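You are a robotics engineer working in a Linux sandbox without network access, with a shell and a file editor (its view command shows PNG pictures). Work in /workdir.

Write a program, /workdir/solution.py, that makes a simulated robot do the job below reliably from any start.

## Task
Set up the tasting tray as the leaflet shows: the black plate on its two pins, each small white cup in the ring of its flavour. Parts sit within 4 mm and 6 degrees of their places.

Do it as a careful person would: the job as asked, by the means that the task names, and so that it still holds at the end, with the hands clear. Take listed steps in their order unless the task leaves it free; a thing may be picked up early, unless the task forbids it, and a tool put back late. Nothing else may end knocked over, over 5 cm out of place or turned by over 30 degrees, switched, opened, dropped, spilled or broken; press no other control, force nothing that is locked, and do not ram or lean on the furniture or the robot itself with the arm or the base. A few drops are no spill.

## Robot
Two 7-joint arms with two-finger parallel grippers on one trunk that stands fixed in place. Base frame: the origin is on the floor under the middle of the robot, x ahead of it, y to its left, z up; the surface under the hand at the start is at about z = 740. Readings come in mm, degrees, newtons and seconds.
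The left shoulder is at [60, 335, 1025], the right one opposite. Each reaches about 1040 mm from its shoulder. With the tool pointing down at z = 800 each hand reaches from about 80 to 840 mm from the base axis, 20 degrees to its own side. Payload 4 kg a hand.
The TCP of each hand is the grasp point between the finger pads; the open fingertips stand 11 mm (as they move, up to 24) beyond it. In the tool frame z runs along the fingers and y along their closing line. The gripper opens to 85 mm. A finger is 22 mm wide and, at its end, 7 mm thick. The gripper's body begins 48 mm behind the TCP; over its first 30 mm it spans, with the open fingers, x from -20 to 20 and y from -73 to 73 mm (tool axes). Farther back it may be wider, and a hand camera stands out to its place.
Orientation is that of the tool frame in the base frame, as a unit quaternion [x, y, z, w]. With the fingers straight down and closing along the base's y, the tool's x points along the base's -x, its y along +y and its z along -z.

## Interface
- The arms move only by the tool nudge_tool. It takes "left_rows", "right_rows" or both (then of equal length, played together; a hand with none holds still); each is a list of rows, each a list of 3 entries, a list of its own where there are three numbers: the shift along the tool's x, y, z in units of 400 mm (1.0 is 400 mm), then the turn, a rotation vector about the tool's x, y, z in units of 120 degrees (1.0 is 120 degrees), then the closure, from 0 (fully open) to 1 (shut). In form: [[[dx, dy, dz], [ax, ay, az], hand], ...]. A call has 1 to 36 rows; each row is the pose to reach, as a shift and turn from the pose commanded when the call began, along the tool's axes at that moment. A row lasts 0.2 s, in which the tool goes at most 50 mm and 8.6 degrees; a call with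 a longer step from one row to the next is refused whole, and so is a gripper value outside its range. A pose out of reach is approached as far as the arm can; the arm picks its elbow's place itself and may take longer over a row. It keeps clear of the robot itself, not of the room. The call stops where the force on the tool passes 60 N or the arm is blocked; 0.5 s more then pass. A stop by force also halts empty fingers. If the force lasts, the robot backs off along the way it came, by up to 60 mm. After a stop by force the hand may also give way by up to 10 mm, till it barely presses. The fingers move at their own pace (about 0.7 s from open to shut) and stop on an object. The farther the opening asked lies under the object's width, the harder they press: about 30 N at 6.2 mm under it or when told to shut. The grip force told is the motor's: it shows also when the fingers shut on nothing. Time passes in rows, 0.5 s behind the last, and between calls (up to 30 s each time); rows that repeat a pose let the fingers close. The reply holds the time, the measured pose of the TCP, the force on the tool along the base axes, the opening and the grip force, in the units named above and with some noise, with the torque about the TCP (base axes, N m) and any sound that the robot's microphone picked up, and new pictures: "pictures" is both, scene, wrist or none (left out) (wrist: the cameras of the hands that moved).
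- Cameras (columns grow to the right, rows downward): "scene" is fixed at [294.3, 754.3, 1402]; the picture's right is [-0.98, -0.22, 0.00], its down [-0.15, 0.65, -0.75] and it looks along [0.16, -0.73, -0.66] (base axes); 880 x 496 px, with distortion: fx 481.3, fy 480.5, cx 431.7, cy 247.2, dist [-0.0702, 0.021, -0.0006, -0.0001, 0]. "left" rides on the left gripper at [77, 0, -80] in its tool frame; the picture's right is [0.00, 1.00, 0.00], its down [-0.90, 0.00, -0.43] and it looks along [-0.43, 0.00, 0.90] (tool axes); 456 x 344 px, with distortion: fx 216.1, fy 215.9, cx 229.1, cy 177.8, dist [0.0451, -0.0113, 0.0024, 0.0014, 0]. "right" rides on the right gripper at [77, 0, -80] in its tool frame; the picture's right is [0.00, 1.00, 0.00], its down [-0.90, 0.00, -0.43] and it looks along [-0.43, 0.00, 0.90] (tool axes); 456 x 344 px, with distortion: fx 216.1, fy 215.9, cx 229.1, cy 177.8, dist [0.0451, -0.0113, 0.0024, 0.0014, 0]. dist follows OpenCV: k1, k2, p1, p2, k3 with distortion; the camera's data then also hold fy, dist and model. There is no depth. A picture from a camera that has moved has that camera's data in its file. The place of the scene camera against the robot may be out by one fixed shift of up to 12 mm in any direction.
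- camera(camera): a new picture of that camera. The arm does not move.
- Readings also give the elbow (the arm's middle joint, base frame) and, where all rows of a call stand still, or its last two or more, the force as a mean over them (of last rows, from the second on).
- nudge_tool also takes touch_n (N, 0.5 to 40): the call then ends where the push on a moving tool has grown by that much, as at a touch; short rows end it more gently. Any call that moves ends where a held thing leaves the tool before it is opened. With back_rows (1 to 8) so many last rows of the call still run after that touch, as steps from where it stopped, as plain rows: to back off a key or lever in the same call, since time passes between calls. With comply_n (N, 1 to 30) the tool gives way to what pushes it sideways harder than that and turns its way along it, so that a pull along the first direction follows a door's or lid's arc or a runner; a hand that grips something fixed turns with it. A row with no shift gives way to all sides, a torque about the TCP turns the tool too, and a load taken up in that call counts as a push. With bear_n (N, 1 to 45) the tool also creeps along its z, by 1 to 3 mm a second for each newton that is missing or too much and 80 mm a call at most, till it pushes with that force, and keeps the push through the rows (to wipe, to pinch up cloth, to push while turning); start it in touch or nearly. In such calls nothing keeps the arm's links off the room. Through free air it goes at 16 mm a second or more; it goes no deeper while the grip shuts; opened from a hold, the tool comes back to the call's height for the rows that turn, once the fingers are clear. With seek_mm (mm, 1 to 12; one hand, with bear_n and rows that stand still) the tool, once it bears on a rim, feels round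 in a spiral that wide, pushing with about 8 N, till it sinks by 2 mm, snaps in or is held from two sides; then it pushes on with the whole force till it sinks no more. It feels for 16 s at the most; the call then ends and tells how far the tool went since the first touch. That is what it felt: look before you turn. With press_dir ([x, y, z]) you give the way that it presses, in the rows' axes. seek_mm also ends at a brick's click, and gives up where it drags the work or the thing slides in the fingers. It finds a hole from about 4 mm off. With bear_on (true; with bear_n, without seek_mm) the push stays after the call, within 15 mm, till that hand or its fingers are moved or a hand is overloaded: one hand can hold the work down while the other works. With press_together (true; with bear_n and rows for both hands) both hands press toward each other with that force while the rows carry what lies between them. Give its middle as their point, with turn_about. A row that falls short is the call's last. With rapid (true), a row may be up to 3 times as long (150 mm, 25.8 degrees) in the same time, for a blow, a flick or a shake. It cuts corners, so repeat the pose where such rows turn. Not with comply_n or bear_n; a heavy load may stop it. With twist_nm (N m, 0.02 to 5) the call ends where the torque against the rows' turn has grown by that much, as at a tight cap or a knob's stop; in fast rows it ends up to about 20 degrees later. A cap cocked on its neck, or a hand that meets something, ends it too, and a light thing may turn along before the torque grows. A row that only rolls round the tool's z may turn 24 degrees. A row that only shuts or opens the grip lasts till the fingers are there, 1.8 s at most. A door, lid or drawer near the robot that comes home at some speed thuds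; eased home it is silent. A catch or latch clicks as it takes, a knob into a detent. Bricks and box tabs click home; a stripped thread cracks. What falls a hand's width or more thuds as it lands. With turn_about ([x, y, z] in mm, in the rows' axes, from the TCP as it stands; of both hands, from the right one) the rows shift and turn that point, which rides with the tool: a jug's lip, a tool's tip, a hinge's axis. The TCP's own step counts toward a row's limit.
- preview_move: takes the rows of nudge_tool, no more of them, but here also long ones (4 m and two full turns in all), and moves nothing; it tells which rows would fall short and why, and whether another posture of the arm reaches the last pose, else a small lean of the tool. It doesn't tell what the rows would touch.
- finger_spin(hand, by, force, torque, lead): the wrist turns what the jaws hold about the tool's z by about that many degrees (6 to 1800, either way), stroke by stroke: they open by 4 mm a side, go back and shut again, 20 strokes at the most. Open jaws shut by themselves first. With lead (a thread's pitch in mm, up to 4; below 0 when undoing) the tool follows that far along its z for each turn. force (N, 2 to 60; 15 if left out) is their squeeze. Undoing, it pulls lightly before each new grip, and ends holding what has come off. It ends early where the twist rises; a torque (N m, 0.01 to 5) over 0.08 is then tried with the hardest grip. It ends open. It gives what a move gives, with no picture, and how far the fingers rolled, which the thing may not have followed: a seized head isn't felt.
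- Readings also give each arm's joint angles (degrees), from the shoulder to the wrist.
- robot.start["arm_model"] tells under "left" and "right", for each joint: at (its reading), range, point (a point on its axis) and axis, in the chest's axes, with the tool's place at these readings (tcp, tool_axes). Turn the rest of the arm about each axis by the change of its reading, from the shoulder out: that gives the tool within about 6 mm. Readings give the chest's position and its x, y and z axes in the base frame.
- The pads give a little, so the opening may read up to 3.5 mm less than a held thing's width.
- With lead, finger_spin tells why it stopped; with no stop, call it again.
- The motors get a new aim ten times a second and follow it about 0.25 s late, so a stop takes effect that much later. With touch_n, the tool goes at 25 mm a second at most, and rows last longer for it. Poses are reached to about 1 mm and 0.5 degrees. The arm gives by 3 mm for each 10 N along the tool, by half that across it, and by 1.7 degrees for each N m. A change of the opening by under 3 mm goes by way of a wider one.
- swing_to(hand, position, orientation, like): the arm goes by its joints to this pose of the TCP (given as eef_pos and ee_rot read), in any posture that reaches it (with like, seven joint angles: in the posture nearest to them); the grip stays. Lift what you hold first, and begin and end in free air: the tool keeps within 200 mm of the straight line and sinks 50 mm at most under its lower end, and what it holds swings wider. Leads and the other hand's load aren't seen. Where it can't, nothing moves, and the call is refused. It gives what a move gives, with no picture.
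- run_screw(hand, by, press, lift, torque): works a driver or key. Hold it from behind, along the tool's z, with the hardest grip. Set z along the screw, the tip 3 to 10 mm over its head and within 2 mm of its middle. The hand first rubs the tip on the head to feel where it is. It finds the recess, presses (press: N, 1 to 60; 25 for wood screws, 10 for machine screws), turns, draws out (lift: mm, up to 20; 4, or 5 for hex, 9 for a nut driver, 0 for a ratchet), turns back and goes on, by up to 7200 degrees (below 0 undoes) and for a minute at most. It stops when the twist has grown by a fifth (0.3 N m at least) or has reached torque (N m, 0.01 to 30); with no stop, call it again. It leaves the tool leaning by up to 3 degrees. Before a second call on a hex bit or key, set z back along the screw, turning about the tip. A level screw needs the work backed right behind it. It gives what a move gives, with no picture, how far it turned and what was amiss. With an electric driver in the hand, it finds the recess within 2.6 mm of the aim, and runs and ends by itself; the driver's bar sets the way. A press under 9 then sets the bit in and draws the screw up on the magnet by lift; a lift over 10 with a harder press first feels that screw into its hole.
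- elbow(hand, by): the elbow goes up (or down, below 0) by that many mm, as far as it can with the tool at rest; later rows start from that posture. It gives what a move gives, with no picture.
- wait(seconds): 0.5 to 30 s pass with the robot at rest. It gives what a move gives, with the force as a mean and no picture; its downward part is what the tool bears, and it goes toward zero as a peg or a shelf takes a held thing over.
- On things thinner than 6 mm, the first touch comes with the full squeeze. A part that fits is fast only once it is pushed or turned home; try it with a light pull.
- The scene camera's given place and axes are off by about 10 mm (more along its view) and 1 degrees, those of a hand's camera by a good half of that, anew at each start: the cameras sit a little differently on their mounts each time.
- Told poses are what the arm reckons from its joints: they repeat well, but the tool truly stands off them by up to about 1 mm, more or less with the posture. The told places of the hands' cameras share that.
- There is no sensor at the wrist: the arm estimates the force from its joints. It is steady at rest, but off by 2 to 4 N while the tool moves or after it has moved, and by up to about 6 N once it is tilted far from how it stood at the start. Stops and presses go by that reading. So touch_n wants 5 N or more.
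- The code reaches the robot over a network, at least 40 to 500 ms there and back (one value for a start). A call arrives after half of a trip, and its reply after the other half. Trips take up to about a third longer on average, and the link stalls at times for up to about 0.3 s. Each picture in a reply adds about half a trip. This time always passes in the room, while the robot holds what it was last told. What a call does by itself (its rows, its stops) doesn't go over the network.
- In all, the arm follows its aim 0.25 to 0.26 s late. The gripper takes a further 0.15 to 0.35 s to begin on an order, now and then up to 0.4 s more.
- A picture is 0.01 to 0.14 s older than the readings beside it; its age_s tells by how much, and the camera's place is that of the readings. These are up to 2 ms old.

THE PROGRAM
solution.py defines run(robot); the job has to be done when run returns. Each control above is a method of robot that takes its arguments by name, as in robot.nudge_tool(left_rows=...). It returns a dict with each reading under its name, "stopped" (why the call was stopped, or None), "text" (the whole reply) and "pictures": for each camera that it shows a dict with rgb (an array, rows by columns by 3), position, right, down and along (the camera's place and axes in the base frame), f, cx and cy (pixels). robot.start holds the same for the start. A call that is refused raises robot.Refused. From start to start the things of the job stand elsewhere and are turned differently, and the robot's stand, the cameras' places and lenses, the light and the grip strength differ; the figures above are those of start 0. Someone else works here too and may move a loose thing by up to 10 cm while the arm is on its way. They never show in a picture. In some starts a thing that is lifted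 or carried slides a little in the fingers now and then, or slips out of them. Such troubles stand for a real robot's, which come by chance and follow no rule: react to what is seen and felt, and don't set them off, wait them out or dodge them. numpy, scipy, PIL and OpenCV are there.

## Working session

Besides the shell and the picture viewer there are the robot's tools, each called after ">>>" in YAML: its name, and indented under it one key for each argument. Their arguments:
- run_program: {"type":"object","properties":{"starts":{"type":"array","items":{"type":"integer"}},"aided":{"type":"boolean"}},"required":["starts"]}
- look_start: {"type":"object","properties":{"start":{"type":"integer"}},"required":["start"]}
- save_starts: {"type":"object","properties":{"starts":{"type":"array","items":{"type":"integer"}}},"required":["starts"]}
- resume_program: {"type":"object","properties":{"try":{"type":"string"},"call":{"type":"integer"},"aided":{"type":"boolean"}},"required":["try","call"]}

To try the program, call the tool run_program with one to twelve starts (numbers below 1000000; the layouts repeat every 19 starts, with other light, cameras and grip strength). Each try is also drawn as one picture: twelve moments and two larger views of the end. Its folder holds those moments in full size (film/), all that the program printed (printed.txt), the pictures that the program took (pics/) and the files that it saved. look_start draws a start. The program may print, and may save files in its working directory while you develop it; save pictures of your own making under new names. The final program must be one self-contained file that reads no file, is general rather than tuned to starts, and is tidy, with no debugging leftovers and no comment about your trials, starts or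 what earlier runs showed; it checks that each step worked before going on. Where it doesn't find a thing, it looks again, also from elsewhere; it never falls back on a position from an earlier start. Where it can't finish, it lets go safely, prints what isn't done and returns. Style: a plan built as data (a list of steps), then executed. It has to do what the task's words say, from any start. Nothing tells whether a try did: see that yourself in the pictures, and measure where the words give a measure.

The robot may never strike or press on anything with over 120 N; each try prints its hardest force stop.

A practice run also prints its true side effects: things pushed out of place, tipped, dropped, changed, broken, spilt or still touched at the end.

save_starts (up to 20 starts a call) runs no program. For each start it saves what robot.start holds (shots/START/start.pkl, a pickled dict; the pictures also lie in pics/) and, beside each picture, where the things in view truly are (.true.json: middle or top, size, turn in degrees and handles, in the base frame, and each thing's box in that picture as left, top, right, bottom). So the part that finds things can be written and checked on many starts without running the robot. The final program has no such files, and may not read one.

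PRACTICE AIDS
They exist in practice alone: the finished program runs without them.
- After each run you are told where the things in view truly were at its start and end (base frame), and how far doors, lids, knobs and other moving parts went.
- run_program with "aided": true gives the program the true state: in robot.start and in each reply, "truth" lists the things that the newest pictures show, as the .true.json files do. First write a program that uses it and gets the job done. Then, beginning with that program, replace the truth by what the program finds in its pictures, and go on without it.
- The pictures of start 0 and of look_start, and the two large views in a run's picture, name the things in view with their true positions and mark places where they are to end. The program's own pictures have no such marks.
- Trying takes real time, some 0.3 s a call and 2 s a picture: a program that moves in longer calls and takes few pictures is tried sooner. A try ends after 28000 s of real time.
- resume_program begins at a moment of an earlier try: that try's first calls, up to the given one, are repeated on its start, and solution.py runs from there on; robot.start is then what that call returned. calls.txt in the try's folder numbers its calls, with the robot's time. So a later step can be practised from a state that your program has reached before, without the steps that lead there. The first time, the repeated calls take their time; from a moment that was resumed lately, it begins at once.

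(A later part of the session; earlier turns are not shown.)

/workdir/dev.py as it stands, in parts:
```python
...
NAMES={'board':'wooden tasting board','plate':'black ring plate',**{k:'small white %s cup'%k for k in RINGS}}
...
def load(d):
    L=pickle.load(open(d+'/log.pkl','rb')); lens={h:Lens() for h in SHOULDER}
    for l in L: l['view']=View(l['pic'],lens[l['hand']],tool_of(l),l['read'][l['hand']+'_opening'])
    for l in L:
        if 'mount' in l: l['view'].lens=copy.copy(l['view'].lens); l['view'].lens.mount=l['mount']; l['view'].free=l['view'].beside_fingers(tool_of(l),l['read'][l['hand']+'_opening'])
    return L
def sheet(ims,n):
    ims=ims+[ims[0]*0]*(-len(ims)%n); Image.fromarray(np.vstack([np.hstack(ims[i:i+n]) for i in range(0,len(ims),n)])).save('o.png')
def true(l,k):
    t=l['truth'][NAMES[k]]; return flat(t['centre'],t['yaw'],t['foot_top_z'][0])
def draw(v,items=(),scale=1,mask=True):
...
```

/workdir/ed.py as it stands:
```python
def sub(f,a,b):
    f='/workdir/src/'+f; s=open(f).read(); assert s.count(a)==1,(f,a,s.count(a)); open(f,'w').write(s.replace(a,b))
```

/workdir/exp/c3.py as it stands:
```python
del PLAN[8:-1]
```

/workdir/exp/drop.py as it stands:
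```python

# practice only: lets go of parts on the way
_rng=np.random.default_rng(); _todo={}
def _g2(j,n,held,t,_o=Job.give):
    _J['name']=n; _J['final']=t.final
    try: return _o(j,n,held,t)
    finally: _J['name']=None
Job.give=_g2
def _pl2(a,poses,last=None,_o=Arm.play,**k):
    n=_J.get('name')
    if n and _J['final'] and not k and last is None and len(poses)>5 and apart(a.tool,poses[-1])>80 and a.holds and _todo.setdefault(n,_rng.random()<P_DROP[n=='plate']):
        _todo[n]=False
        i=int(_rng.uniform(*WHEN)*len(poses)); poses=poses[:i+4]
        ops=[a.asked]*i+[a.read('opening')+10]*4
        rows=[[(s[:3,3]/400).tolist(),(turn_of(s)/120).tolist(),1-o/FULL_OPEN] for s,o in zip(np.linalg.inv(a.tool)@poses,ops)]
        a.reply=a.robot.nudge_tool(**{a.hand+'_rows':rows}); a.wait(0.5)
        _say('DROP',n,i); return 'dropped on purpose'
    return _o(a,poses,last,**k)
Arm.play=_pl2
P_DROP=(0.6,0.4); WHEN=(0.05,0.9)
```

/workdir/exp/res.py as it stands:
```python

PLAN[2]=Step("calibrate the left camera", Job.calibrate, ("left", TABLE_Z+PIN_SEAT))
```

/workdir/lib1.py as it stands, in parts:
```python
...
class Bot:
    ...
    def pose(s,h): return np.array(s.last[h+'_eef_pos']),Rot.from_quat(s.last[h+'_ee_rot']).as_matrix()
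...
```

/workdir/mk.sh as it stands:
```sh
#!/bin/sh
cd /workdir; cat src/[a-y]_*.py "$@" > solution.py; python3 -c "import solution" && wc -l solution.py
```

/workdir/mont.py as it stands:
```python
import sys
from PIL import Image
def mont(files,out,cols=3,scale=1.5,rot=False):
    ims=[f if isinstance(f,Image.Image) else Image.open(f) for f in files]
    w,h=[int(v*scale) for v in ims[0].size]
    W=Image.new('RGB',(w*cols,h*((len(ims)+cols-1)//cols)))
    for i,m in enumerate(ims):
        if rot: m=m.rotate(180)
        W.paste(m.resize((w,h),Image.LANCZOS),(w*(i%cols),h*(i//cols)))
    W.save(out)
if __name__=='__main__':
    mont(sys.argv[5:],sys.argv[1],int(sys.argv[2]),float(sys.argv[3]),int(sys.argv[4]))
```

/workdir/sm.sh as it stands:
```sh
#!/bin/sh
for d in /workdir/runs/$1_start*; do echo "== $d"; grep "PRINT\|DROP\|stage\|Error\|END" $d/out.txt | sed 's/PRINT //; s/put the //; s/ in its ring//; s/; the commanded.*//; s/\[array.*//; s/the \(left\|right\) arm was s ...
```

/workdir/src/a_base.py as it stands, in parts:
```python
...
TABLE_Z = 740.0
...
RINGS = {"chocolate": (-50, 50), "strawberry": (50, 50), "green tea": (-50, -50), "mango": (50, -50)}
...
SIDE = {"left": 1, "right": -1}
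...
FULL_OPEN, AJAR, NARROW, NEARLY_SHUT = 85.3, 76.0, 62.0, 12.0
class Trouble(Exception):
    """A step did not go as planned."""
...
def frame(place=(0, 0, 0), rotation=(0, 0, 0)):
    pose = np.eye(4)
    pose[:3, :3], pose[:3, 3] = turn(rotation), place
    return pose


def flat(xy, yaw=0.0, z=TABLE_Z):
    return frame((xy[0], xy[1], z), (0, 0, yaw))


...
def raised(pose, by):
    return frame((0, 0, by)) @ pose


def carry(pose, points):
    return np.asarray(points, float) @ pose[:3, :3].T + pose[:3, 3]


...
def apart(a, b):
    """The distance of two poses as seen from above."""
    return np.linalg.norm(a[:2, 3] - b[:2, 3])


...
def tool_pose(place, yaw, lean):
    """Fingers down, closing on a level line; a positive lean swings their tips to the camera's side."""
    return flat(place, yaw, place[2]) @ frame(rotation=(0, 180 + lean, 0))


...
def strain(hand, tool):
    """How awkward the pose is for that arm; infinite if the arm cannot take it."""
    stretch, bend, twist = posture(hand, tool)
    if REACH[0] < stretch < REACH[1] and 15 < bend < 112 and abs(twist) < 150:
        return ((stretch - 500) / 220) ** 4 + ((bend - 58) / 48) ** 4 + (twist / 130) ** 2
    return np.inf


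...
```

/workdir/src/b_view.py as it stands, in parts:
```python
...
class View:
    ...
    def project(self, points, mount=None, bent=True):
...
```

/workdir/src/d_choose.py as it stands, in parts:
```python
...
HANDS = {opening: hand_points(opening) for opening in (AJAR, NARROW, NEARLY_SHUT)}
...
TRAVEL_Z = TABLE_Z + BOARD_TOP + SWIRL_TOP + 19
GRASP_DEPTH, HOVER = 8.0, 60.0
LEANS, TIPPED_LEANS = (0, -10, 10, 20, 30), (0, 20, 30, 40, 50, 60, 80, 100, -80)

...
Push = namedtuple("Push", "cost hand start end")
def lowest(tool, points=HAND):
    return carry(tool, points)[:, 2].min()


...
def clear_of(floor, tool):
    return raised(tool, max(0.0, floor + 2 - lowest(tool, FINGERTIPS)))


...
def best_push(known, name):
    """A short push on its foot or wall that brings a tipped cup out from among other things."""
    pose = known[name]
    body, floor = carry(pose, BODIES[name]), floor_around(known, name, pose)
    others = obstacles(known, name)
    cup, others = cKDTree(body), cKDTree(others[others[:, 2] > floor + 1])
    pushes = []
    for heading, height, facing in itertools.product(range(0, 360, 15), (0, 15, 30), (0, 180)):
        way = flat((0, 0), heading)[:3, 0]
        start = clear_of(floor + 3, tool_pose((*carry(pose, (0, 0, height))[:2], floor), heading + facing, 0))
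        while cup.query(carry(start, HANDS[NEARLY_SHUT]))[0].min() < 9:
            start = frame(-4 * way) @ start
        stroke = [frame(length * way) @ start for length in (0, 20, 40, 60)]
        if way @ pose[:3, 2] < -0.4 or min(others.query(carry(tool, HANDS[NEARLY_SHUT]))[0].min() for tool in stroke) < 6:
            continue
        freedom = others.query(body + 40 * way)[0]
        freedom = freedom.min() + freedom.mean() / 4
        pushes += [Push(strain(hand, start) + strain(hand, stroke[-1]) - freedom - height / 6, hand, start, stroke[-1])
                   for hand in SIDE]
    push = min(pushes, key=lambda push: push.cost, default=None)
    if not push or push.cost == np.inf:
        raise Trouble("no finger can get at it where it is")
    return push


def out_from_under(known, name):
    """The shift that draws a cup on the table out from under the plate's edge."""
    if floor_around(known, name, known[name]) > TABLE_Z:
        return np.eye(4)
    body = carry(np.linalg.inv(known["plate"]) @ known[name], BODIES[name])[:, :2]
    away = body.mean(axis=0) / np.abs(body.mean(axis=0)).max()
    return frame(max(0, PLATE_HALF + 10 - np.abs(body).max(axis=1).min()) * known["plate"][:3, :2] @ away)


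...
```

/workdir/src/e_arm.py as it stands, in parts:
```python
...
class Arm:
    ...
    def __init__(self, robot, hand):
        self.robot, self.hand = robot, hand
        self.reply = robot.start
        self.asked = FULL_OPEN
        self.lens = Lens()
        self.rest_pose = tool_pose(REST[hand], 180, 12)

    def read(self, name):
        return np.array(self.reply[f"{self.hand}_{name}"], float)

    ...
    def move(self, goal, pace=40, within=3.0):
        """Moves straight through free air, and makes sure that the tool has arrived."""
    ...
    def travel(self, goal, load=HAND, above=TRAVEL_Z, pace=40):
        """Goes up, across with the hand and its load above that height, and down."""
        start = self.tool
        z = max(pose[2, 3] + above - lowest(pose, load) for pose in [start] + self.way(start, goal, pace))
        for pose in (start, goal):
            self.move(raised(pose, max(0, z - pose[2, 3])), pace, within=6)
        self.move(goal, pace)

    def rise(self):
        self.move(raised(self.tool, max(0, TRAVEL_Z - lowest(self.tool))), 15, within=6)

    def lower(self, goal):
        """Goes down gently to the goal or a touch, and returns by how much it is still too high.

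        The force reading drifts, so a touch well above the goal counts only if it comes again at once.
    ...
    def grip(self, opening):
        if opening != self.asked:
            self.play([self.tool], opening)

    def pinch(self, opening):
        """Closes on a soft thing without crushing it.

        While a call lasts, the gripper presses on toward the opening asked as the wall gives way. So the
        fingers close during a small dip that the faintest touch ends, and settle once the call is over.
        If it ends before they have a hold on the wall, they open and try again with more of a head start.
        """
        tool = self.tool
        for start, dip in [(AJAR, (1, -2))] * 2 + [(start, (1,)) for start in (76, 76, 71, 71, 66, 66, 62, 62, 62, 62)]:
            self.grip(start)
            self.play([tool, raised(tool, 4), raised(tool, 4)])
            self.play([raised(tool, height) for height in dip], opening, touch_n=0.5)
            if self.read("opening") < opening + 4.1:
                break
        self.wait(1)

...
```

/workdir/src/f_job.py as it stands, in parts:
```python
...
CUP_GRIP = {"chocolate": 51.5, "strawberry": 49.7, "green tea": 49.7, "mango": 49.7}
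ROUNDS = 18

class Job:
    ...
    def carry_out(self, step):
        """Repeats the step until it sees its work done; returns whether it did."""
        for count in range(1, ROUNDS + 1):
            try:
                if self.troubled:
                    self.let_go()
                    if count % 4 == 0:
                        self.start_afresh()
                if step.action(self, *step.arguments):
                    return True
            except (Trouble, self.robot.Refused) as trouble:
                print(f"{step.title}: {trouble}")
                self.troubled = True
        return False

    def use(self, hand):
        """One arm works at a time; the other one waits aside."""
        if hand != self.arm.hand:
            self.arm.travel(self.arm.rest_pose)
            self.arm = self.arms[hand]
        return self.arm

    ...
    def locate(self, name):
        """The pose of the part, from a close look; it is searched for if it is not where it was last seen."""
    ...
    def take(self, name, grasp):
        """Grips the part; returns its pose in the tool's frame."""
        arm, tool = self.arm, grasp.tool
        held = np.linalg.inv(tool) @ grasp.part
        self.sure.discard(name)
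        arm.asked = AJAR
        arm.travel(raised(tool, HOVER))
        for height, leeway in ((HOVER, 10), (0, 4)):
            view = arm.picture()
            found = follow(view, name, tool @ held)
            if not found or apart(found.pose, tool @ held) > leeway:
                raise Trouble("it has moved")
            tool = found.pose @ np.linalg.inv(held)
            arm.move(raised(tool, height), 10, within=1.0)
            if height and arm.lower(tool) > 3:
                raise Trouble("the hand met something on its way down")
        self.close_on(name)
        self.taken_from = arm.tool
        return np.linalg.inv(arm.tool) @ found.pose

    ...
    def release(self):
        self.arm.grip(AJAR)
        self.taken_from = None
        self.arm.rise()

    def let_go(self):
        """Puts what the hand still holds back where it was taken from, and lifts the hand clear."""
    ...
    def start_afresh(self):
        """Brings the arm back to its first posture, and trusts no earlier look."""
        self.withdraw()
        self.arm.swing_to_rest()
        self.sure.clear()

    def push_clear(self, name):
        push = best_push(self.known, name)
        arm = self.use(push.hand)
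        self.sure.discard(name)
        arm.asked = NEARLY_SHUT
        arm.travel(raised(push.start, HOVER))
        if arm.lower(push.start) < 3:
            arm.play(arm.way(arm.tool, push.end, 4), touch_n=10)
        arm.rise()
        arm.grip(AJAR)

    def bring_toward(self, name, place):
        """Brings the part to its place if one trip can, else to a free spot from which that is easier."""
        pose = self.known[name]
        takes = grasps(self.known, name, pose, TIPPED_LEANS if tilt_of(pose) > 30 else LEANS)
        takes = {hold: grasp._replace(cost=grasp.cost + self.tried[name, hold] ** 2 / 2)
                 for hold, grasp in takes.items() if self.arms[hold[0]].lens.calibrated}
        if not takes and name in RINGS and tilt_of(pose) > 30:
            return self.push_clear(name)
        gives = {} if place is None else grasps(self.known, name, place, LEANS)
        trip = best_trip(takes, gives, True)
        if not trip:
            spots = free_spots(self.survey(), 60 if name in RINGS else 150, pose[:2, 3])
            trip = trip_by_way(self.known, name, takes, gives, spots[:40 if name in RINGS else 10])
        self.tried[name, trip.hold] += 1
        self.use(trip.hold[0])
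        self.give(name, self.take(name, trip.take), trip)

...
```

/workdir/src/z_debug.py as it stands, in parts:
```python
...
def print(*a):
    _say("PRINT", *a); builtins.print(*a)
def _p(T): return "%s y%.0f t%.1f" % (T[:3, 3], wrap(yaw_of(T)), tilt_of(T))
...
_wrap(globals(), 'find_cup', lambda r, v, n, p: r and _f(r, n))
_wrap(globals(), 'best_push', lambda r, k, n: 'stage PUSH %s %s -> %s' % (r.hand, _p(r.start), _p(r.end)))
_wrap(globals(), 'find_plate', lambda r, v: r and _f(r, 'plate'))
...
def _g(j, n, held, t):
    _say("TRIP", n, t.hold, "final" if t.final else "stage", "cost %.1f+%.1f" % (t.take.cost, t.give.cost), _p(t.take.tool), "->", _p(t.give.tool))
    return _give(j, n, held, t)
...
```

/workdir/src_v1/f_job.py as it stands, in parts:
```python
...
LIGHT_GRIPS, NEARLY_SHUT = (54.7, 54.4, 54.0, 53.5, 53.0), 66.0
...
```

```bash
cd /workdir; python3 - <<'E'
from ed import sub
s=open('src/d_choose.py').read()
a=s.index('    for heading, height, facing in'); b=s.index('def out_from_under')
s=s[:a]+'''    stances = [(0, 0), (0, -20), (180, 0), (180, 20)]
    for heading, height, (facing, lean) in itertools.product(range(0, 360, 15), (0, 15, 30), stances):
        way = flat((0, 0), heading)[:3, 0]
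        start = clear_of(floor + 3, tool_pose((*carry(pose, (0, 0, height))[:2], floor), heading + facing, lean))
        while cup.query(carry(start, shut))[0].min() < 9:
            start = frame(-4 * way) @ start
        stroke = [frame(length * way) @ start for length in (0, 25, 50, 70)]
        if way @ pose[:3, 2] < -0.4 or min(others.query(carry(tool, shut))[0].min() for tool in stroke) < 6:
            continue
        room = others.query(body + 50 * way)[0]
        gain = room.min() + room.mean() / 4 + height / 6 - abs(lean) / 10
        if room.min() > 8:
            pushes += [Push(strain(hand, raised(start, HOVER)) + strain(hand, raised(stroke[-1], 100)) - gain,
                            hand, start, stroke[-1]) for hand in SIDE]
    return min((push for push in pushes if push.cost < np.inf), key=lambda push: push.cost, default=None)


'''+s[b:]
open('src/d_choose.py','w').write(s)
sub('d_choose.py','''    pose = known[name]
    body, floor =''','''    pose, shut = known[name], HANDS[NEARLY_SHUT]
    body, floor =''')
sub('d_choose.py','80, 100, -80)','80, 100, 120, -80, -100)')
sub('f_job.py','''    def push_clear(self, name):
        push = best_push(self.known, name)
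        arm = self.use(push.hand)
''','''    def make_room(self, name):
        """Pushes a tipped cup that no hand can take into the open, or else moves its nearest neighbour aside."""
        push = best_push(self.known, name)
        if not push:
            near = [(apart(pose, self.known[name]), other) for other, pose in self.known.items()
                    if other in RINGS and pose[2, 3] < TABLE_Z + 5 and apart(pose, self.known[name]) < 140]
            if not near:
                raise Trouble("no finger can get at it where it is")
            self.locate(min(near)[1])
            return self.bring_toward(min(near)[1], None)
        arm = self.use(push.hand)
''')
sub('f_job.py','self.push_clear(name)','self.make_room(name)')
sub('f_job.py','''        arm.asked = AJAR
        arm.travel(raised(tool, HOVER))''','''        arm.asked = arm.ajar = grasp.opening
        arm.travel(raised(tool, HOVER))''')
sub('f_job.py','''        self.arm.grip(AJAR)
        self.taken_from = None
        self.arm.rise()
''','''        self.arm.grip(self.arm.ajar)
        self.taken_from = None
        self.arm.rise()
''')
sub('f_job.py','''        arm.asked = NEARLY_SHUT
''','''        arm.asked = arm.ajar = NEARLY_SHUT
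''')
sub('f_job.py','''        arm.rise()
        arm.grip(AJAR)
''','''        arm.rise()
''')
sub('e_arm.py','''        self.asked = FULL_OPEN
''','''        self.asked = self.ajar = FULL_OPEN
''')
sub('e_arm.py','''    def rise(self):
        self.move(raised(self.tool, max(0, TRAVEL_Z - lowest(self.tool))), 15, within=6)
''','''    def rise(self):
        """Lifts the empty hand clear; there the fingers have room to open."""
        self.move(raised(self.tool, max(0, TRAVEL_Z - lowest(self.tool))), 15, within=6)
        self.ajar = AJAR
        self.grip(AJAR)
''')
sub('e_arm.py','self.grip(start)','self.grip(min(start, self.ajar))')
sub('z_debug.py',"lambda r, k, n: 'stage PUSH","lambda r, k, n: r and 'stage PUSH")
sub('z_debug.py',"n, t.hold, ","n, t.hold, t.take.opening, ")
sub('f_job.py','''        for count in range(1, ROUNDS + 1):
            try:
                if self.troubled:
                    self.let_go()
                    if count % 4 == 0:
                        self.start_afresh()
                if step.action(self, *step.arguments):
                    return True
            except (Trouble, self.robot.Refused) as trouble:
                print(f"{step.title}: {trouble}")
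                self.troubled = True
        return False
''','''        troubles = []
        for _ in range(ROUNDS):
            try:
                if self.troubled:
                    self.let_go()
                    if len(troubles) % 3 == 0:
                        self.start_afresh()
                if step.action(self, *step.arguments):
                    return True
            except (Trouble, self.robot.Refused) as trouble:
                print(f"{step.title}: {trouble}")
                self.troubled = True
                troubles.append(str(trouble))
                if troubles.count(str(trouble)) == REPEATS:
                    break
        return False
''')
sub('f_job.py','ROUNDS = 18','# A step is given up after so many rounds, or when the same trouble has come so many times.\nROUNDS, REPEATS = 20, 7')
E
./mk.sh src/z_debug.py exp/res.py exp/c1.py
```

```text
1225 solution.py
```

>>> resume_program:
  try: "040_start9"
  call: 222
  aided: true

```text
start 9: the program ran to its end; ended at 1033 s after 127 calls; force stops 0; side effects: none; picture: runs/044_start9/film.png
truly, at the start (base frame, mm): wooden tasting board middle [461.0, 255.0, 767.0], turned 4.0 degrees; black ring plate middle [533.0, 529.0, 761.0], turned -46.0 degrees; small white chocolate cup middle [781.0, -76.0, 779.0], turned 175.0 degrees; small white strawberry cup middle [425.0, 1.0, 780.0], turned -69.0 degrees; small white green tea cup middle [736.0, 179.0, 781.0], turned -168.0 degrees; small white mango cup middle [566.0, 71.0, 782.0], turned 50.0 degrees
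truly, at the end (base frame, mm): wooden tasting board middle [461.0, 255.0, 767.0], turned 4.0 degrees; black ring plate middle [461.0, 256.0, 801.0], turned 3.0 degrees; small white chocolate cup middle [408.0, 303.0, 795.0], turned -5.0 degrees; small white strawberry cup middle [425.0, 1.0, 780.0], turned -69.0 degrees; small white green tea cup middle [736.0, 179.0, 781.0], turned -168.0 degrees; small white mango cup middle [527.0, 3.0, 782.0], turned 5.0 degrees; black draw lever middle [604.0, -660.0, 812.0], turned -90.0 degrees; steel draw valve middle [540.0, -660.0, 770.0], turned -90.0 degrees; cream draw lever middle [604.0, -720.0, 812.0], turned -90.0 degrees; steel draw valve middle [540.0, -720.0, 770.0], turned -90.0 degrees; green drying board middle [540.0, -720.0, 750.0], turned -90.0 degrees; brown draw lever middle [604.0, -780.0, 812.0], turned -90.0 degrees; steel draw valve middle [540.0, -780.0, 770.0], turned -90.0 degrees
The tray is set.
```

>>> resume_program:
  try: "040_start4"
  call: 335
  aided: true

```text
start 4: the program ran to its end; ended at 1097 s after 124 calls; force stops 0; side effects: none; picture: runs/045_start4/film.png
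truly, at the start (base frame, mm): wooden tasting board middle [680.0, 81.0, 767.0], turned -128.0 degrees; black ring plate middle [818.0, 386.0, 761.0], turned 57.0 degrees; small white chocolate cup middle [604.0, -379.0, 779.0], turned -134.0 degrees; small white strawberry cup middle [781.0, -363.0, 780.0], turned -161.0 degrees; small white green tea cup middle [754.0, -217.0, 781.0], turned 40.0 degrees; small white mango cup middle [536.0, -170.0, 782.0], turned -154.0 degrees
truly, at the end (base frame, mm): wooden tasting board middle [680.0, 81.0, 767.0], turned -128.0 degrees; black ring plate middle [681.0, 80.0, 801.0], turned -128.0 degrees; small white chocolate cup middle [752.0, 89.0, 795.0], turned 149.0 degrees; small white strawberry cup middle [781.0, -363.0, 780.0], turned -161.0 degrees; small white green tea cup middle [754.0, -217.0, 781.0], turned 40.0 degrees; small white mango cup middle [536.0, -170.0, 782.0], turned -154.0 degrees
The tray is set.
```

```bash
cd /workdir; ./mk.sh src/z_debug.py exp/res.py exp/c3.py
```

```text
1225 solution.py
```

>>> resume_program:
  try: "040_start2"
  call: 307
  aided: true

```text
start 2: the program ran to its end; ended at 1218 s after 180 calls; force stops 0; side effects: none; picture: runs/046_start2/film.png
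truly, at the start (base frame, mm): wooden tasting board middle [546.0, 241.0, 767.0], turned -11.0 degrees; black ring plate middle [651.0, 521.0, 761.0], turned -2.0 degrees; small white chocolate cup middle [752.0, -187.0, 779.0], turned 154.0 degrees; small white strawberry cup middle [592.0, 10.0, 780.0], turned -3.0 degrees; small white green tea cup middle [769.0, 39.0, 781.0], turned -104.0 degrees; small white mango cup middle [768.0, 236.0, 782.0], turned 134.0 degrees
truly, at the end (base frame, mm): wooden tasting board middle [546.0, 241.0, 767.0], turned -11.0 degrees; black ring plate middle [546.0, 241.0, 801.0], turned -12.0 degrees; small white chocolate cup middle [506.0, 300.0, 795.0], turned -137.0 degrees; small white strawberry cup middle [604.0, 280.0, 796.0], turned 16.0 degrees; small white green tea cup middle [488.0, 202.0, 797.0], turned -83.0 degrees; black draw lever middle [654.0, -710.0, 812.0], turned -90.0 degrees; steel draw valve middle [590.0, -710.0, 770.0], turned -90.0 degrees; cream draw lever middle [654.0, -770.0, 812.0], turned -90.0 degrees; steel draw valve middle [590.0, -770.0, 770.0], turned -90.0 degrees
put the green tea cup in its ring: it has moved
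put the green tea cup in its ring: it has moved
The tray is set.
```

```bash
cd /workdir; ./sm.sh 044; ./sm.sh 045; ./sm.sh 046
```

```text
== /workdir/runs/044_start9
      1 TRIP mango ('right', 0) 76.0 stage cost 1.4+0.6 [566.5  70.3 786.5] y-106 t180.0 -> [528.    2.  786.5] y-150 t180.0
      1    best_push stage PUSH left [542.2 112.2 768. ] y-150 t180.0 -> [602.9 147.2 768. ] y-150 t180.0
      1 TRIP chocolate ('left', 40) 62.0 stage cost 20.8+9.3 [631.9 207.3 774.7] y-88 t137.1 -> [636.   50.9 788.4] y90 t140.0
      1 The tray is set.
      1 END cpu 116 
== /workdir/runs/045_start4
      1    best_push stage PUSH right [655.8 -73.  768. ] y150 t180.0 -> [ 716.5 -108.   768. ] y150 t180.0
      1 TRIP chocolate ('right', 120) 62.0 stage cost 28.3+9.2 [765.8 -70.7 773.8] y-110 t141.0 -> [ 636.  -272.1  766.8] y-90 t141.0
      1 TRIP chocolate ('right', 50) 76.0 stage cost 6.9+14.0 [ 635.8 -280.1  767.4] y-90 t149.0 -> [478.3 -56.3 789.4] y135 t130.0
      1 The tray is set.
      1 END cpu 97 
== /workdir/runs/046_start2
      2 green tea cup: it has moved
      1 TRIP green tea ('left', 80) 62.0 stage cost 126.3+1.1 [669.7 164.2 775.3] y-49 t165.2 -> [582.   65.3 765.2] y90 t179.0
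      1 TRIP green tea ('right', 40) 76.0 stage cost 8.8+9.4 [581.   68.6 766.6] y90 t139.0 -> [472.7  61.  788.4] y-75 t140.0
      1 The tray is set.
      1 END cpu 135 
```

```bash
cd /workdir; grep -B5 "it has moved" runs/046_start2/out.txt | cut -c1-150; cat > t.py <<'E'
from dev import *
import json
seen=set()
for d in sorted(glob.glob('shots/*'),key=lambda s:int(s.split('/')[1])):
    s=int(d.split('/')[1]); T={}
    if s%19 in seen: continue
    for f in glob.glob(d+'/pics/*.true.json'):
        j=json.load(open(f)); j=j if isinstance(j,list) else j.get('things') or list(j.values())[0]
        for t in j: T[t['name']]=t
    if 'leaflet' not in T: continue
    seen.add(s%19); l=T['leaflet']; P=flat(l['centre'],l['yaw'])
    print(s,l['centre'],l['size'],l['yaw'],l.get('tilt'),[(n[12:15] or n[:3],*carry(np.linalg.inv(P),t['centre'])[:2].round().astype(int).tolist()) for n,t in T.items() if n in NAMES.values() and abs(carry(np.linalg.inv(P),t['centre'])[1])<190 and abs(carry(np.linalg.inv(P),t['centre'])[0])<330])
E
python3 t.py
```

```text
 pic 18 bring_toward/take l T895
   follow green s0.38 l147 [702.1 120.7 759.1] y131 t81.0 err [ 0.6  0.2 -0.5] yaw -0.0 truetilt 81 d0.3
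   lower left -0.2 side 0.2 None F[-0.3 -0.8 -1.3]
 pic 19 bring_toward/take l T901
   follow green tea none
PRINT put the green tea cup in its ring: it has moved
--
 pic 25 bring_toward/take l T960
   follow green s0.33 l132 [702.1 120.8 759.1] y131 t81.0 err [ 0.7  0.4 -0.5] yaw -0.0 truetilt 81 d0.1
   lower left 0.3 side 0.3 None F[-2.2 -0.6 -0.6]
 pic 26 bring_toward/take l T966
   follow green tea none
PRINT put the green tea cup in its ring: it has moved
0 [824.0, 44.0, 873.0] [420.0, 193.0, 265.0] -89.0 0 [('man', 14, -166)]
3 [823.0, 128.0, 873.0] [420.0, 193.0, 265.0] -89.0 0 [('man', 180, -168)]
5 [810.0, 109.0, 873.0] [420.0, 193.0, 265.0] -106.0 0 [('man', 183, -156)]
6 [836.0, 122.0, 873.0] [420.0, 193.0, 265.0] -83.0 0 [('str', 323, -177)]
8 [854.0, 235.0, 873.0] [420.0, 193.0, 265.0] -93.0 0 []
10 [907.0, 54.0, 873.0] [420.0, 193.0, 265.0] -92.0 0 []
12 [855.0, 190.0, 873.0] [420.0, 193.0, 265.0] -89.0 0 []
13 [864.0, 116.0, 873.0] [420.0, 193.0, 265.0] -90.0 0 [('gre', 160, -186)]
14 [855.0, 322.0, 873.0] [420.0, 193.0, 265.0] -89.0 0 []
```

```bash
cd /workdir; cat > t.py <<'E'
from dev import *
ims=[]
for d,ii in (('046_start2',(18,19,26)),('045_start4',None)):
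    L=load('runs/'+d)
    for i in ii or [i for i,l in enumerate(L) if 'take' in l['tag'] or 'hold' in l['tag']][:3]:
        ims.append(cv2.resize(draw(L[i]['view'],mask=False),None,fx=.75,fy=.75))
sheet(ims,3)
E
python3 t.py; grep "find_held\|follow ch" runs/045_start4/out.txt | head -5 | cut -c1-170
```

```text
   follow choco s0.73 l227 [ 749.5 -117.8  759.1] y-110 t81.0 err [ 0.2 -0.7  0.5] yaw 0.0 truetilt 81 d1.1
   follow choco s0.83 l144 [ 749.8 -117.5  759.1] y-110 t81.0 err [ 0.4 -0.4  0.5] yaw 0.0 truetilt 81 d0.4
   find_held choco s0.62 l158 [ 750.1 -117.4  854.2] y-110 t81.0 err [ 0.6 -0.3  1.6] yaw 0.0 truetilt 81 op54.5 f12.1 moved [ 0.4 -0.3  2.1] top [-1.3  0.6  9.5]
   find_held choco s0.71 l174 [ 635.6 -331.3  852. ] y-90 t80.8 err [ 0.5 -0.8  1.5] yaw 0.0 truetilt 80 op54.5 f11.8 moved [-0.2 -0.5 -0.9] top [-2.2  0.4  9.8]
   find_held choco s0.67 l171 [ 635.1 -331.3  771. ] y-91 t81.3 err [ 0.4 -0.8  1.2] yaw 0.0 truetilt 81 op54.5 f12.1 moved [-0.2  0.1  0. ] top [-2.2  0.3  9.9]
```

View /workdir/o.png

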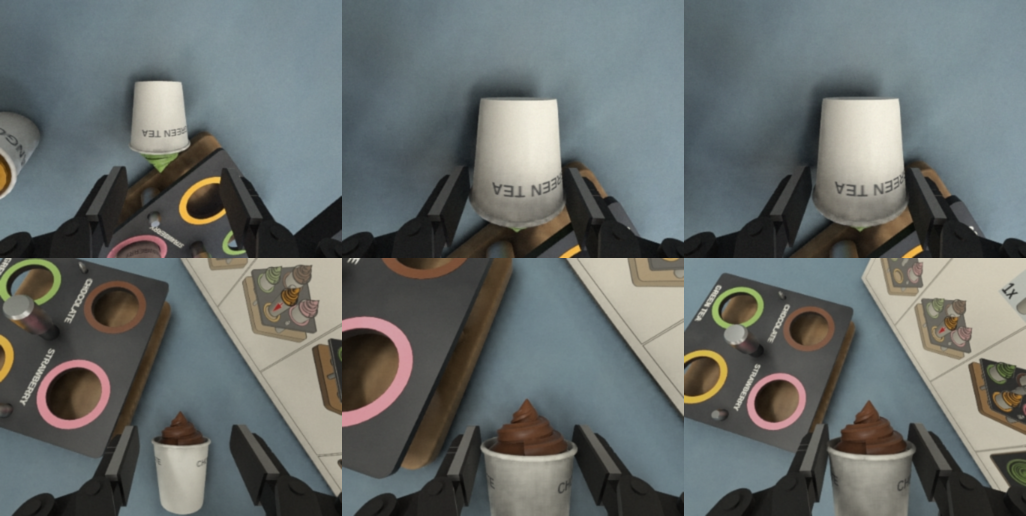

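```bash
cd /workdir; python3 - <<'E'
from ed import sub
sub('d_choose.py','80, 100, 120, -80, -100)','80, 100, 120)')
sub('a_base.py','abs(twist) < 150','abs(twist) < 165')
E
sed -i 's/^P_DROP.*/P_DROP=(0.5,0.3); WHEN=(0.05,1.0)/' exp/drop.py; sed -i 's/    _say("PRINT", \*a); builtins.print(\*a)/    _say("PRINT", *a)/' src/z_debug.py; ./mk.sh src/z_debug.py exp/drop.py
```

```text
1242 solution.py
```

>>> run_program:
  starts: [190,193,195,198,200,203,205,207]
  aided: true

```text
start 190: the program ran to its end; ended at 338 s after 161 calls; force stops 0; side effects: none; picture: runs/047_start190/film.png
truly, at the start (base frame, mm): wooden tasting board middle [419.0, 30.0, 767.0], turned -14.0 degrees; black ring plate middle [525.0, 356.0, 761.0], turned 97.0 degrees; small white chocolate cup middle [524.0, -156.0, 779.0], turned -102.0 degrees; small white strawberry cup middle [355.0, -205.0, 780.0], turned 114.0 degrees; small white green tea cup middle [631.0, -157.0, 781.0], turned 115.0 degrees; small white mango cup middle [658.0, 27.0, 782.0], turned 74.0 degrees; spoon carton middle [870.0, -310.0, 770.0], turned -96.0 degrees
truly, at the end (base frame, mm): wooden tasting board middle [419.0, 30.0, 767.0], turned -14.0 degrees; black ring plate middle [419.0, 30.0, 801.0], turned -14.0 degrees; small white chocolate cup middle [383.0, 92.0, 795.0], turned 10.0 degrees; small white strawberry cup middle [480.0, 67.0, 796.0], turned 158.0 degrees; small white green tea cup middle [358.0, -5.0, 797.0], turned 161.0 degrees; small white mango cup middle [455.0, -29.0, 798.0], turned 115.0 degrees; black draw lever middle [554.0, -810.0, 812.0], turned -90.0 degrees

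start 193: the program ran to its end; ended at 1118 s after 415 calls; force stops 0; side effects: none; picture: runs/047_start193/film.png
truly, at the start (base frame, mm): wooden tasting board middle [430.0, 11.0, 767.0], turned 84.0 degrees; black ring plate middle [536.0, 292.0, 761.0], turned 56.0 degrees; small white chocolate cup middle [752.0, -217.0, 779.0], turned 172.0 degrees; small white strawberry cup middle [318.0, -156.0, 780.0], turned -149.0 degrees; small white green tea cup middle [510.0, -301.0, 781.0], turned -109.0 degrees; small white mango cup middle [658.0, -55.0, 782.0], turned 135.0 degrees; leaflet middle [823.0, 128.0, 873.0], turned -89.0 degrees
truly, at the end (base frame, mm): wooden tasting board middle [430.0, 11.0, 767.0], turned 84.0 degrees; black ring plate middle [430.0, 11.0, 801.0], turned 84.0 degrees; small white chocolate cup middle [373.0, -34.0, 795.0], turned -71.0 degrees; small white strawberry cup middle [402.0, 69.0, 808.0], turned 146.0 degrees; small white green tea cup middle [510.0, -301.0, 781.0], turned -109.0 degrees; small white mango cup middle [658.0, -55.0, 782.0], turned 135.0 degrees

start 195: the program ran to its end; ended at 579 s after 263 calls; force stops 0; side effects: none; picture: runs/047_start195/film.png
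truly, at the start (base frame, mm): wooden tasting board middle [495.0, 172.0, 767.0], turned -86.0 degrees; black ring plate middle [575.0, 538.0, 761.0], turned 169.0 degrees; small white chocolate cup middle [500.0, -296.0, 779.0], turned -131.0 degrees; small white strawberry cup middle [325.0, -133.0, 780.0], turned -152.0 degrees; small white green tea cup middle [509.0, -77.0, 781.0], turned 93.0 degrees; small white mango cup middle [610.0, -24.0, 782.0], turned -172.0 degrees
truly, at the end (base frame, mm): wooden tasting board middle [496.0, 172.0, 767.0], turned -86.0 degrees; black ring plate middle [496.0, 173.0, 801.0], turned -86.0 degrees; small white chocolate cup middle [542.0, 227.0, 795.0], turned -52.0 degrees; small white strawberry cup middle [549.0, 127.0, 796.0], turned -63.0 degrees; small white green tea cup middle [442.0, 220.0, 797.0], turned 74.0 degrees; small white mango cup middle [448.0, 119.0, 798.0], turned 176.0 degrees; black draw lever middle [554.0, -760.0, 812.0], turned -90.0 degrees; steel draw valve middle [490.0, -760.0, 770.0], turned -90.0 degrees; cream draw lever middle [554.0, -820.0, 812.0], turned -90.0 degrees

start 198: the program ran to its end; ended at 684 s after 285 calls; force stops 0; side effects: taste chocolate broken; picture: runs/047_start198/film.png
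truly, at the start (base frame, mm): wooden tasting board middle [581.0, 225.0, 767.0], turned 108.0 degrees; black ring plate middle [569.0, 506.0, 761.0], turned 129.0 degrees; small white chocolate cup middle [448.0, 40.0, 779.0], turned 135.0 degrees; small white strawberry cup middle [395.0, 261.0, 780.0], turned -124.0 degrees; small white green tea cup middle [595.0, -16.0, 781.0], turned 107.0 degrees; small white mango cup middle [425.0, -80.0, 782.0], turned 69.0 degrees; leaflet middle [855.0, 235.0, 873.0], turned -93.0 degrees
truly, at the end (base frame, mm): wooden tasting board middle [581.0, 225.0, 767.0], turned 108.0 degrees; black ring plate middle [581.0, 225.0, 801.0], turned 108.0 degrees; small white chocolate cup middle [543.0, 161.0, 795.0], turned 104.0 degrees; small white strawberry cup middle [395.0, 261.0, 780.0], turned -124.0 degrees; small white green tea cup middle [595.0, -16.0, 781.0], turned 107.0 degrees; small white mango cup middle [425.0, -80.0, 782.0], turned 69.0 degrees; black draw lever middle [554.0, -710.0, 812.0], turned -90.0 degrees; steel draw valve middle [490.0, -710.0, 770.0], turned -90.0 degrees; cream draw lever middle [554.0, -770.0, 812.0], turned -90.0 degrees; steel draw valve middle [490.0, -770.0, 770.0], turned -90.0 degrees; green drying board middle [490.0, -770.0, 750.0], turned -90.0 degrees; brown draw lever middle [554.0, -830.0, 812.0], turned -90.0 degrees

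start 200: the program ran to its end; ended at 772 s after 342 calls; force stops 0; side effects: none; picture: runs/047_start200/film.png
truly, at the start (base frame, mm): wooden tasting board middle [610.0, 114.0, 767.0], turned -100.0 degrees; black ring plate middle [483.0, 392.0, 761.0], turned -138.0 degrees; small white chocolate cup middle [514.0, -99.0, 779.0], turned 71.0 degrees; small white strawberry cup middle [439.0, -202.0, 780.0], turned -135.0 degrees; small white green tea cup middle [692.0, -381.0, 781.0], turned -33.0 degrees; small white mango cup middle [650.0, -239.0, 782.0], turned -105.0 degrees
truly, at the end (base frame, mm): wooden tasting board middle [610.0, 114.0, 767.0], turned -100.0 degrees; black ring plate middle [610.0, 114.0, 801.0], turned -100.0 degrees; small white chocolate cup middle [667.0, 155.0, 795.0], turned 162.0 degrees; small white strawberry cup middle [650.0, 56.0, 796.0], turned -18.0 degrees; small white green tea cup middle [568.0, 173.0, 797.0], turned -37.0 degrees; small white mango cup middle [551.0, 74.0, 798.0], turned -129.0 degrees

start 203: the program ran to its end; ended at 743 s after 348 calls; force stops 0; side effects: none; picture: runs/047_start203/film.png
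truly, at the start (base frame, mm): wooden tasting board middle [414.0, 58.0, 767.0], turned 175.0 degrees; black ring plate middle [445.0, 334.0, 761.0], turned -177.0 degrees; small white chocolate cup middle [407.0, -128.0, 779.0], turned 52.0 degrees; small white strawberry cup middle [583.0, -118.0, 780.0], turned -154.0 degrees; small white green tea cup middle [678.0, -44.0, 781.0], turned 36.0 degrees; small white mango cup middle [404.0, -264.0, 782.0], turned -138.0 degrees
truly, at the end (base frame, mm): wooden tasting board middle [414.0, 58.0, 767.0], turned 175.0 degrees; black ring plate middle [414.0, 58.0, 801.0], turned 175.0 degrees; small white chocolate cup middle [459.0, 3.0, 795.0], turned 93.0 degrees; small white strawberry cup middle [360.0, 13.0, 796.0], turned 174.0 degrees; small white green tea cup middle [469.0, 103.0, 797.0], turned 85.0 degrees; small white mango cup middle [369.0, 113.0, 798.0], turned 106.0 degrees; black draw lever middle [554.0, -810.0, 812.0], turned -90.0 degrees

start 205: the program ran to its end; ended at 393 s after 201 calls; force stops 0; side effects: none; picture: runs/047_start205/film.png
truly, at the start (base frame, mm): wooden tasting board middle [453.0, 70.0, 767.0], turned -175.0 degrees; black ring plate middle [553.0, 385.0, 761.0], turned -85.0 degrees; small white chocolate cup middle [646.0, -100.0, 779.0], turned -163.0 degrees; small white strawberry cup middle [515.0, -137.0, 780.0], turned 77.0 degrees; small white green tea cup middle [640.0, 95.0, 781.0], turned 162.0 degrees; small white mango cup middle [680.0, 185.0, 782.0], turned -86.0 degrees
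truly, at the end (base frame, mm): wooden tasting board middle [453.0, 70.0, 767.0], turned -175.0 degrees; black ring plate middle [453.0, 70.0, 801.0], turned -175.0 degrees; small white chocolate cup middle [507.0, 25.0, 795.0], turned -138.0 degrees; small white strawberry cup middle [407.0, 17.0, 796.0], turned 64.0 degrees; small white green tea cup middle [498.0, 125.0, 797.0], turned 25.0 degrees; small white mango cup middle [399.0, 116.0, 798.0], turned -137.0 degrees; black draw lever middle [554.0, -810.0, 812.0], turned -90.0 degrees

start 207: the program ran to its end; ended at 489 s after 222 calls; force stops 0; side effects: none; picture: runs/047_start207/film.png
truly, at the start (base frame, mm): wooden tasting board middle [550.0, 160.0, 767.0], turned -90.0 degrees; black ring plate middle [464.0, 455.0, 761.0], turned -70.0 degrees; small white chocolate cup middle [603.0, -4.0, 779.0], turned 69.0 degrees; small white strawberry cup middle [641.0, -238.0, 780.0], turned 142.0 degrees; small white green tea cup middle [570.0, -110.0, 781.0], turned -132.0 degrees; small white mango cup middle [366.0, 99.0, 782.0], turned -51.0 degrees; leaflet middle [856.0, 188.0, 873.0], turned -90.0 degrees; spoon carton middle [870.0, -260.0, 770.0], turned -96.0 degrees
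truly, at the end (base frame, mm): wooden tasting board middle [550.0, 160.0, 767.0], turned -90.0 degrees; black ring plate middle [550.0, 160.0, 801.0], turned -90.0 degrees; small white chocolate cup middle [600.0, 210.0, 795.0], turned 168.0 degrees; small white strawberry cup middle [600.0, 110.0, 796.0], turned -135.0 degrees; small white green tea cup middle [500.0, 210.0, 797.0], turned -123.0 degrees; small white mango cup middle [500.0, 111.0, 798.0], turned -29.0 degrees; black draw lever middle [554.0, -760.0, 812.0], turned -90.0 degrees; steel draw valve middle [490.0, -760.0, 770.0], turned -90.0 degrees; cream draw lever middle [554.0, -820.0, 812.0], turned -90.0 degrees
```

```bash
cd /workdir; sed -i 's/| cut -c1-150/| grep -v "on purpose" | sed "s,t[0-9.]* *,,g; s,  *, ,g" | cut -c1-130/; s/sed "s,t\[0-9.\]\* \*,,g;/sed "s, t1[0-9.]*,,g;/' sm.sh; ./sm.sh 047
```

```text
== /workdir/runs/047_start190
      1 The tray is set.
      1 END cpu 86 
== /workdir/runs/047_start193
      1 plate on its pins: it has moved
      1 DROP chocolate 12
      1 DROP strawberry 8
      1 strawberry cup: the strawberry cannot be made out from close by
      3 strawberry cup: not found: strawberry
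      1 strawberry cup: the strawberry cannot be made out from close by
      4 strawberry cup: not found: strawberry
      1 Not done: strawberry cup; put the green tea cup in its ring; put the mango cup in its ring; check the tray
      1 END cpu 413 
== /workdir/runs/047_start195
      1 DROP strawberry 12
      1 DROP green tea 9
      1 DROP mango 3
      1 The tray is set.
      1 END cpu 164 
== /workdir/runs/047_start198
      1 chocolate cup: the fingers missed it
      1 chocolate cup: it is no longer safely in the fingers
      4 chocolate cup: the fingers missed it
      7 chocolate cup: no hand can take it where it is
      1 Not done: chocolate cup; put the strawberry cup in its ring; put the green tea cup in its ring; put the mango cup in its ring; che
      1 END cpu 240 
== /workdir/runs/047_start200
      1 plate on its pins: it has moved
      1 DROP chocolate 1
      1 DROP strawberry 14
      1 strawberry cup: it has moved
      1 strawberry cup: not found: strawberry
      1 TRIP strawberry ('left', 80) 76.0 stage cost 5.0+0.8 [680.8 52.6 814.2] y171 -> [474. -42.7 765.2] y90
      1 TRIP strawberry ('right', 40) 76.0 stage cost 8.2+9.6 [474.5 -38.1 766.6] y91 -> [425. 54.7 788.4] y165
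      1 The tray is set.
      1 END cpu 244 
== /workdir/runs/047_start203
      1 DROP chocolate 3
      1 TRIP chocolate ('right', 50) 76.0 stage cost 7.6+13.2 [456.1 -98.8 767.4] y94 -> [637.6 169.9 789.4] y-105
      1 DROP mango 1
      1 TRIP mango ('right', 80) 76.0 stage cost 1.4+0.7 [ 375.7 -125. 765.2] y-77 -> [ 464.7 -268. 765.2] y-180
      1 mango cup: it has moved
      1 TRIP mango ('right', 50) 76.0 stage cost 4.9+14.1 [ 460.2 -266.2 767.4] y180 -> [ 529.6 -219.9 789.4] y105
      1 The tray is set.
      1 END cpu 204 
== /workdir/runs/047_start205
      1 DROP chocolate 6
      1 The tray is set.
      1 END cpu 104 
== /workdir/runs/047_start207
      1 DROP chocolate 7
      1 DROP green tea 12
      1 The tray is set.
      1 END cpu 132 
```

```bash
cd /workdir; grep "dip\|pinch\|PRINT\|TRIP" runs/047_start198/out.txt | head -24 | cut -c1-110; grep "find_cup choc" runs/047_start198/out.txt | tail -3 | cut -c1-120; cat runs/04[4-7]_start*/out.txt | grep "dip\|pinch" | awk '{printf "%s ", ($1=="dip")? $2":"$3 : "=>"$3":"$5"/"$6"\n"}' | grep "=>51.5" | cut -c1-150 | sed 's/\/0\.[0-9]//g; s/=>51.5:/>/' | tr '\n' '|'; cat > t.py <<'E'
from dev import *
L=load('runs/047_start193'); n='strawberry'
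I=[i for i,l in enumerate(L) if NAMES[n] in l['truth'] and l['truth'][NAMES[n]]['centre'][2]>800 and 'hold' not in l['tag']]
print(L[I[0]]['truth'][NAMES[n]]); ims=[]
for i in I[:8]:
    v=L[i]['view']; c=v.project(np.array(L[i]['truth'][NAMES[n]]['centre'])); print(i,L[i]['tag'],c)
    ims.append(cv2.resize(cv2.getRectSubPix(draw(v,mask=False),(130,130),tuple(map(float,c))),None,fx=2,fy=2,interpolation=cv2.INTER_CUBIC))
sheet(ims,4)
E
python3 t.py
```

```text
TRIP plate ('left', 0, 90) 76.0 final cost 0.6+1.2 [570.  505.7 774. ] y-141 t180.0 -> [582.1 224.4 814. ] y-1
   dip 2 68.4/2.1 
   dip 2 52.8/4.6 
   pinch ask 51.5 is 54.0 f0.1
PRINT put the chocolate cup in its ring: the fingers missed it
   dip 2 54.4/11.8 
   pinch ask 51.5 is 52.4 f24.6
TRIP chocolate ('right', 20) 76.0 final cost 1.2+5.6 [449.9  40.4 785.5] y-140 t169.2 -> [551.2 163.6 813.4] y
PRINT put the chocolate cup in its ring: it is no longer safely in the fingers
   dip 2 51.6/0.1 
   pinch ask 51.5 is 51.6 f0.0
PRINT put the chocolate cup in its ring: the fingers missed it
   dip 2 51.6/0.1 
   pinch ask 51.5 is 51.6 f0.1
PRINT put the chocolate cup in its ring: the fingers missed it
   dip 2 51.6/0.0 
   pinch ask 51.5 is 51.6 f0.2
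PRINT put the chocolate cup in its ring: the fingers missed it
   dip 2 51.6/0.0 
   pinch ask 51.5 is 51.6 f0.0
PRINT put the chocolate cup in its ring: the fingers missed it
   dip 2 75.6/0.2 
   dip 2 75.6/0.1 
   dip 1 52.0/1.8 
   find_cup choco s0.29 l75 [617.1 288.4 740. ] y2 t0.0 err [ 74.1 127.4 -14. ] yaw -0.0 truetilt 0
   find_cup choco s0.46 l63 [585.4 249.5 758.7] y-131 t80.1 err [ 15.8  58.2 -29.2] yaw 0.0 truetilt 0
   find_cup choco s0.35 l69 [534.  178.7 740. ] y-0 t0.0 err [ -9.   17.7 -14. ] yaw -0.0 truetilt 0
 2:54.3/9.4 >54.3/f12.0| 2:55.1/10.3 >54.3/f13.0| 2:54.5/10.3 >54.5/f12.0| 2:54.5/9.2 >54.5/f8.8| 2:54.5/10.0 >54.5/f11.5| 2:55.2/9.8 >54.3/f11.5| 2:76.4 2:55.2/8.7 >55.2/f8.4| 2:54.7/8.0 >54.7/f8.4| 2:55.1/8.7 >55.1/f11.1| 2:68.4/2.1 2:52.8/4.6 >54.0/f0.1| 2:54.4/11.8 >52.4/f24.6| 2:51.6 >51.6/f0.0| 2:51.6 >51.6/f0.1| 2:51.6 >51.6/f0.2| 2:51.6 >51.6/f0.0| 2:75.6 2:75.6 1:52.0/1.8 >52.0/f1.9| 2:55.2/7.8 >55.2/f9.3| 2:55.2/8.1 >55.2/f9.1| 2:54.8/6.3 >54.8/f7.7| 2:54.8/9.1 >54.8/f8.3| 2:55.2/9.8 >55.2/f8.3| 2:54.4/12.0 >54.4/f10.6| 2:75.5 2:55.0/12.7 >54.7/f10.2| 2:53.6/13.8 >53.6/f10.8| 2:54.0/9.0 >54.0/f10.6|{'name': 'small white strawberry cup', 'centre': [402.0, 69.0, 808.0], 'size': [57.0, 57.0, 81.0], 'yaw': 146.0, 'tilt': 60, 'foot_top_z': [755.0, 861.0]}
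42 locate/look_at [  76.72 -105.55]
43 locate/survey [ 87.64 193.11]
44 locate/survey [100.97 282.53]
45 locate/survey [384.76 190.44]
46 locate/survey [370.86 278.01]
47 locate/look_at [194.49 117.08]
48 locate/survey [384.67 190.18]
49 locate/survey [370.55 277.27]
```

View /workdir/o.png

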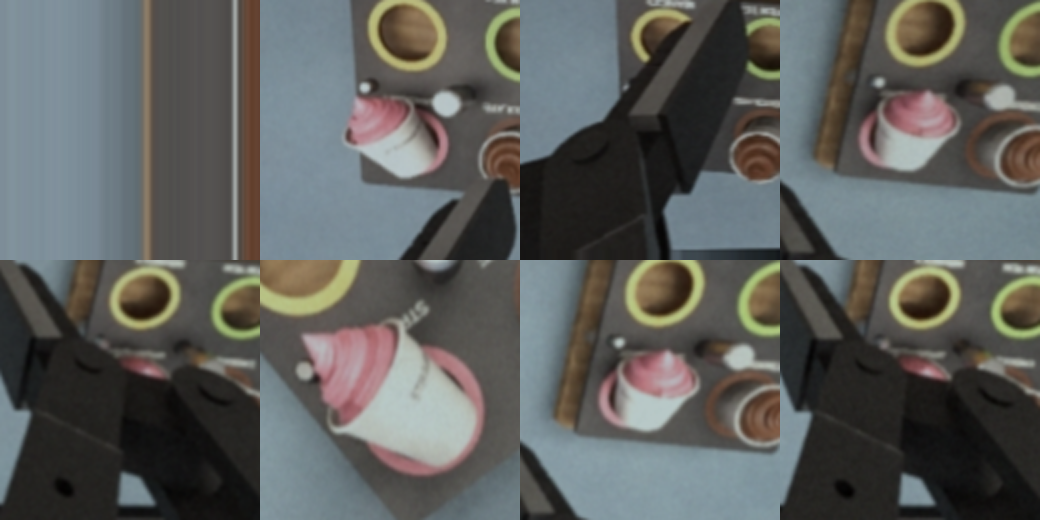

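```bash
cd /workdir; grep -B3 -m1 "dip 2 68.4" runs/047_start198/out.txt | cut -c1-140; T=$(grep -B2 -m1 "dip 2 68.4" runs/047_start198/out.txt | grep -o "T[0-9]*" | tr -d T); awk -v t=$T '$2>t-1.5 && $2<t+14' runs/047_start198/calls.txt | tr '\n' ';'; grep "grip ask 0" runs/047_start*/out.txt runs/040_start*/out.txt | awk '{print $1,$7}' | sed 's/runs.0..//; s/.out.txt//' | sort -u -k1,1 | tr '\n' ' '
```

```text
   lower left -0.9 side 0.1 None F[-1.6  0.7  0.4]
 pic 21 bring_toward/take l T139
   follow choco s0.74 l212 [448.2  39.8 740.2] y130 t0.0 err [ 0.2 -0.2  2.2] yaw -0.0 truetilt 0 d0.5
   dip 2 68.4/2.1 
57 138.8 s nudge_tool;58 138.9 s camera;59 140.1 s nudge_tool;60 141.1 s nudge_tool;61 142.3 s nudge_tool;62 143.4 s nudge_tool;63 144.6 s nudge_tool;64 145.8 s nudge_tool;65 147.1 s nudge_tool;66 148.7 s wait;67 149.8 s wait;68 151.3 s nudge_tool;_start12: f28.7 _start190: f28.3 _start193: f25.7 _start195: f28.0 _start198: f44.7 _start1: f34.7 _start200: f25.1 _start203: f26.7 _start205: f41.4 _start207: f36.8 _start2: f21.7 _start4: f44.1 _start6: f25.4 _start9: f33.3 
```

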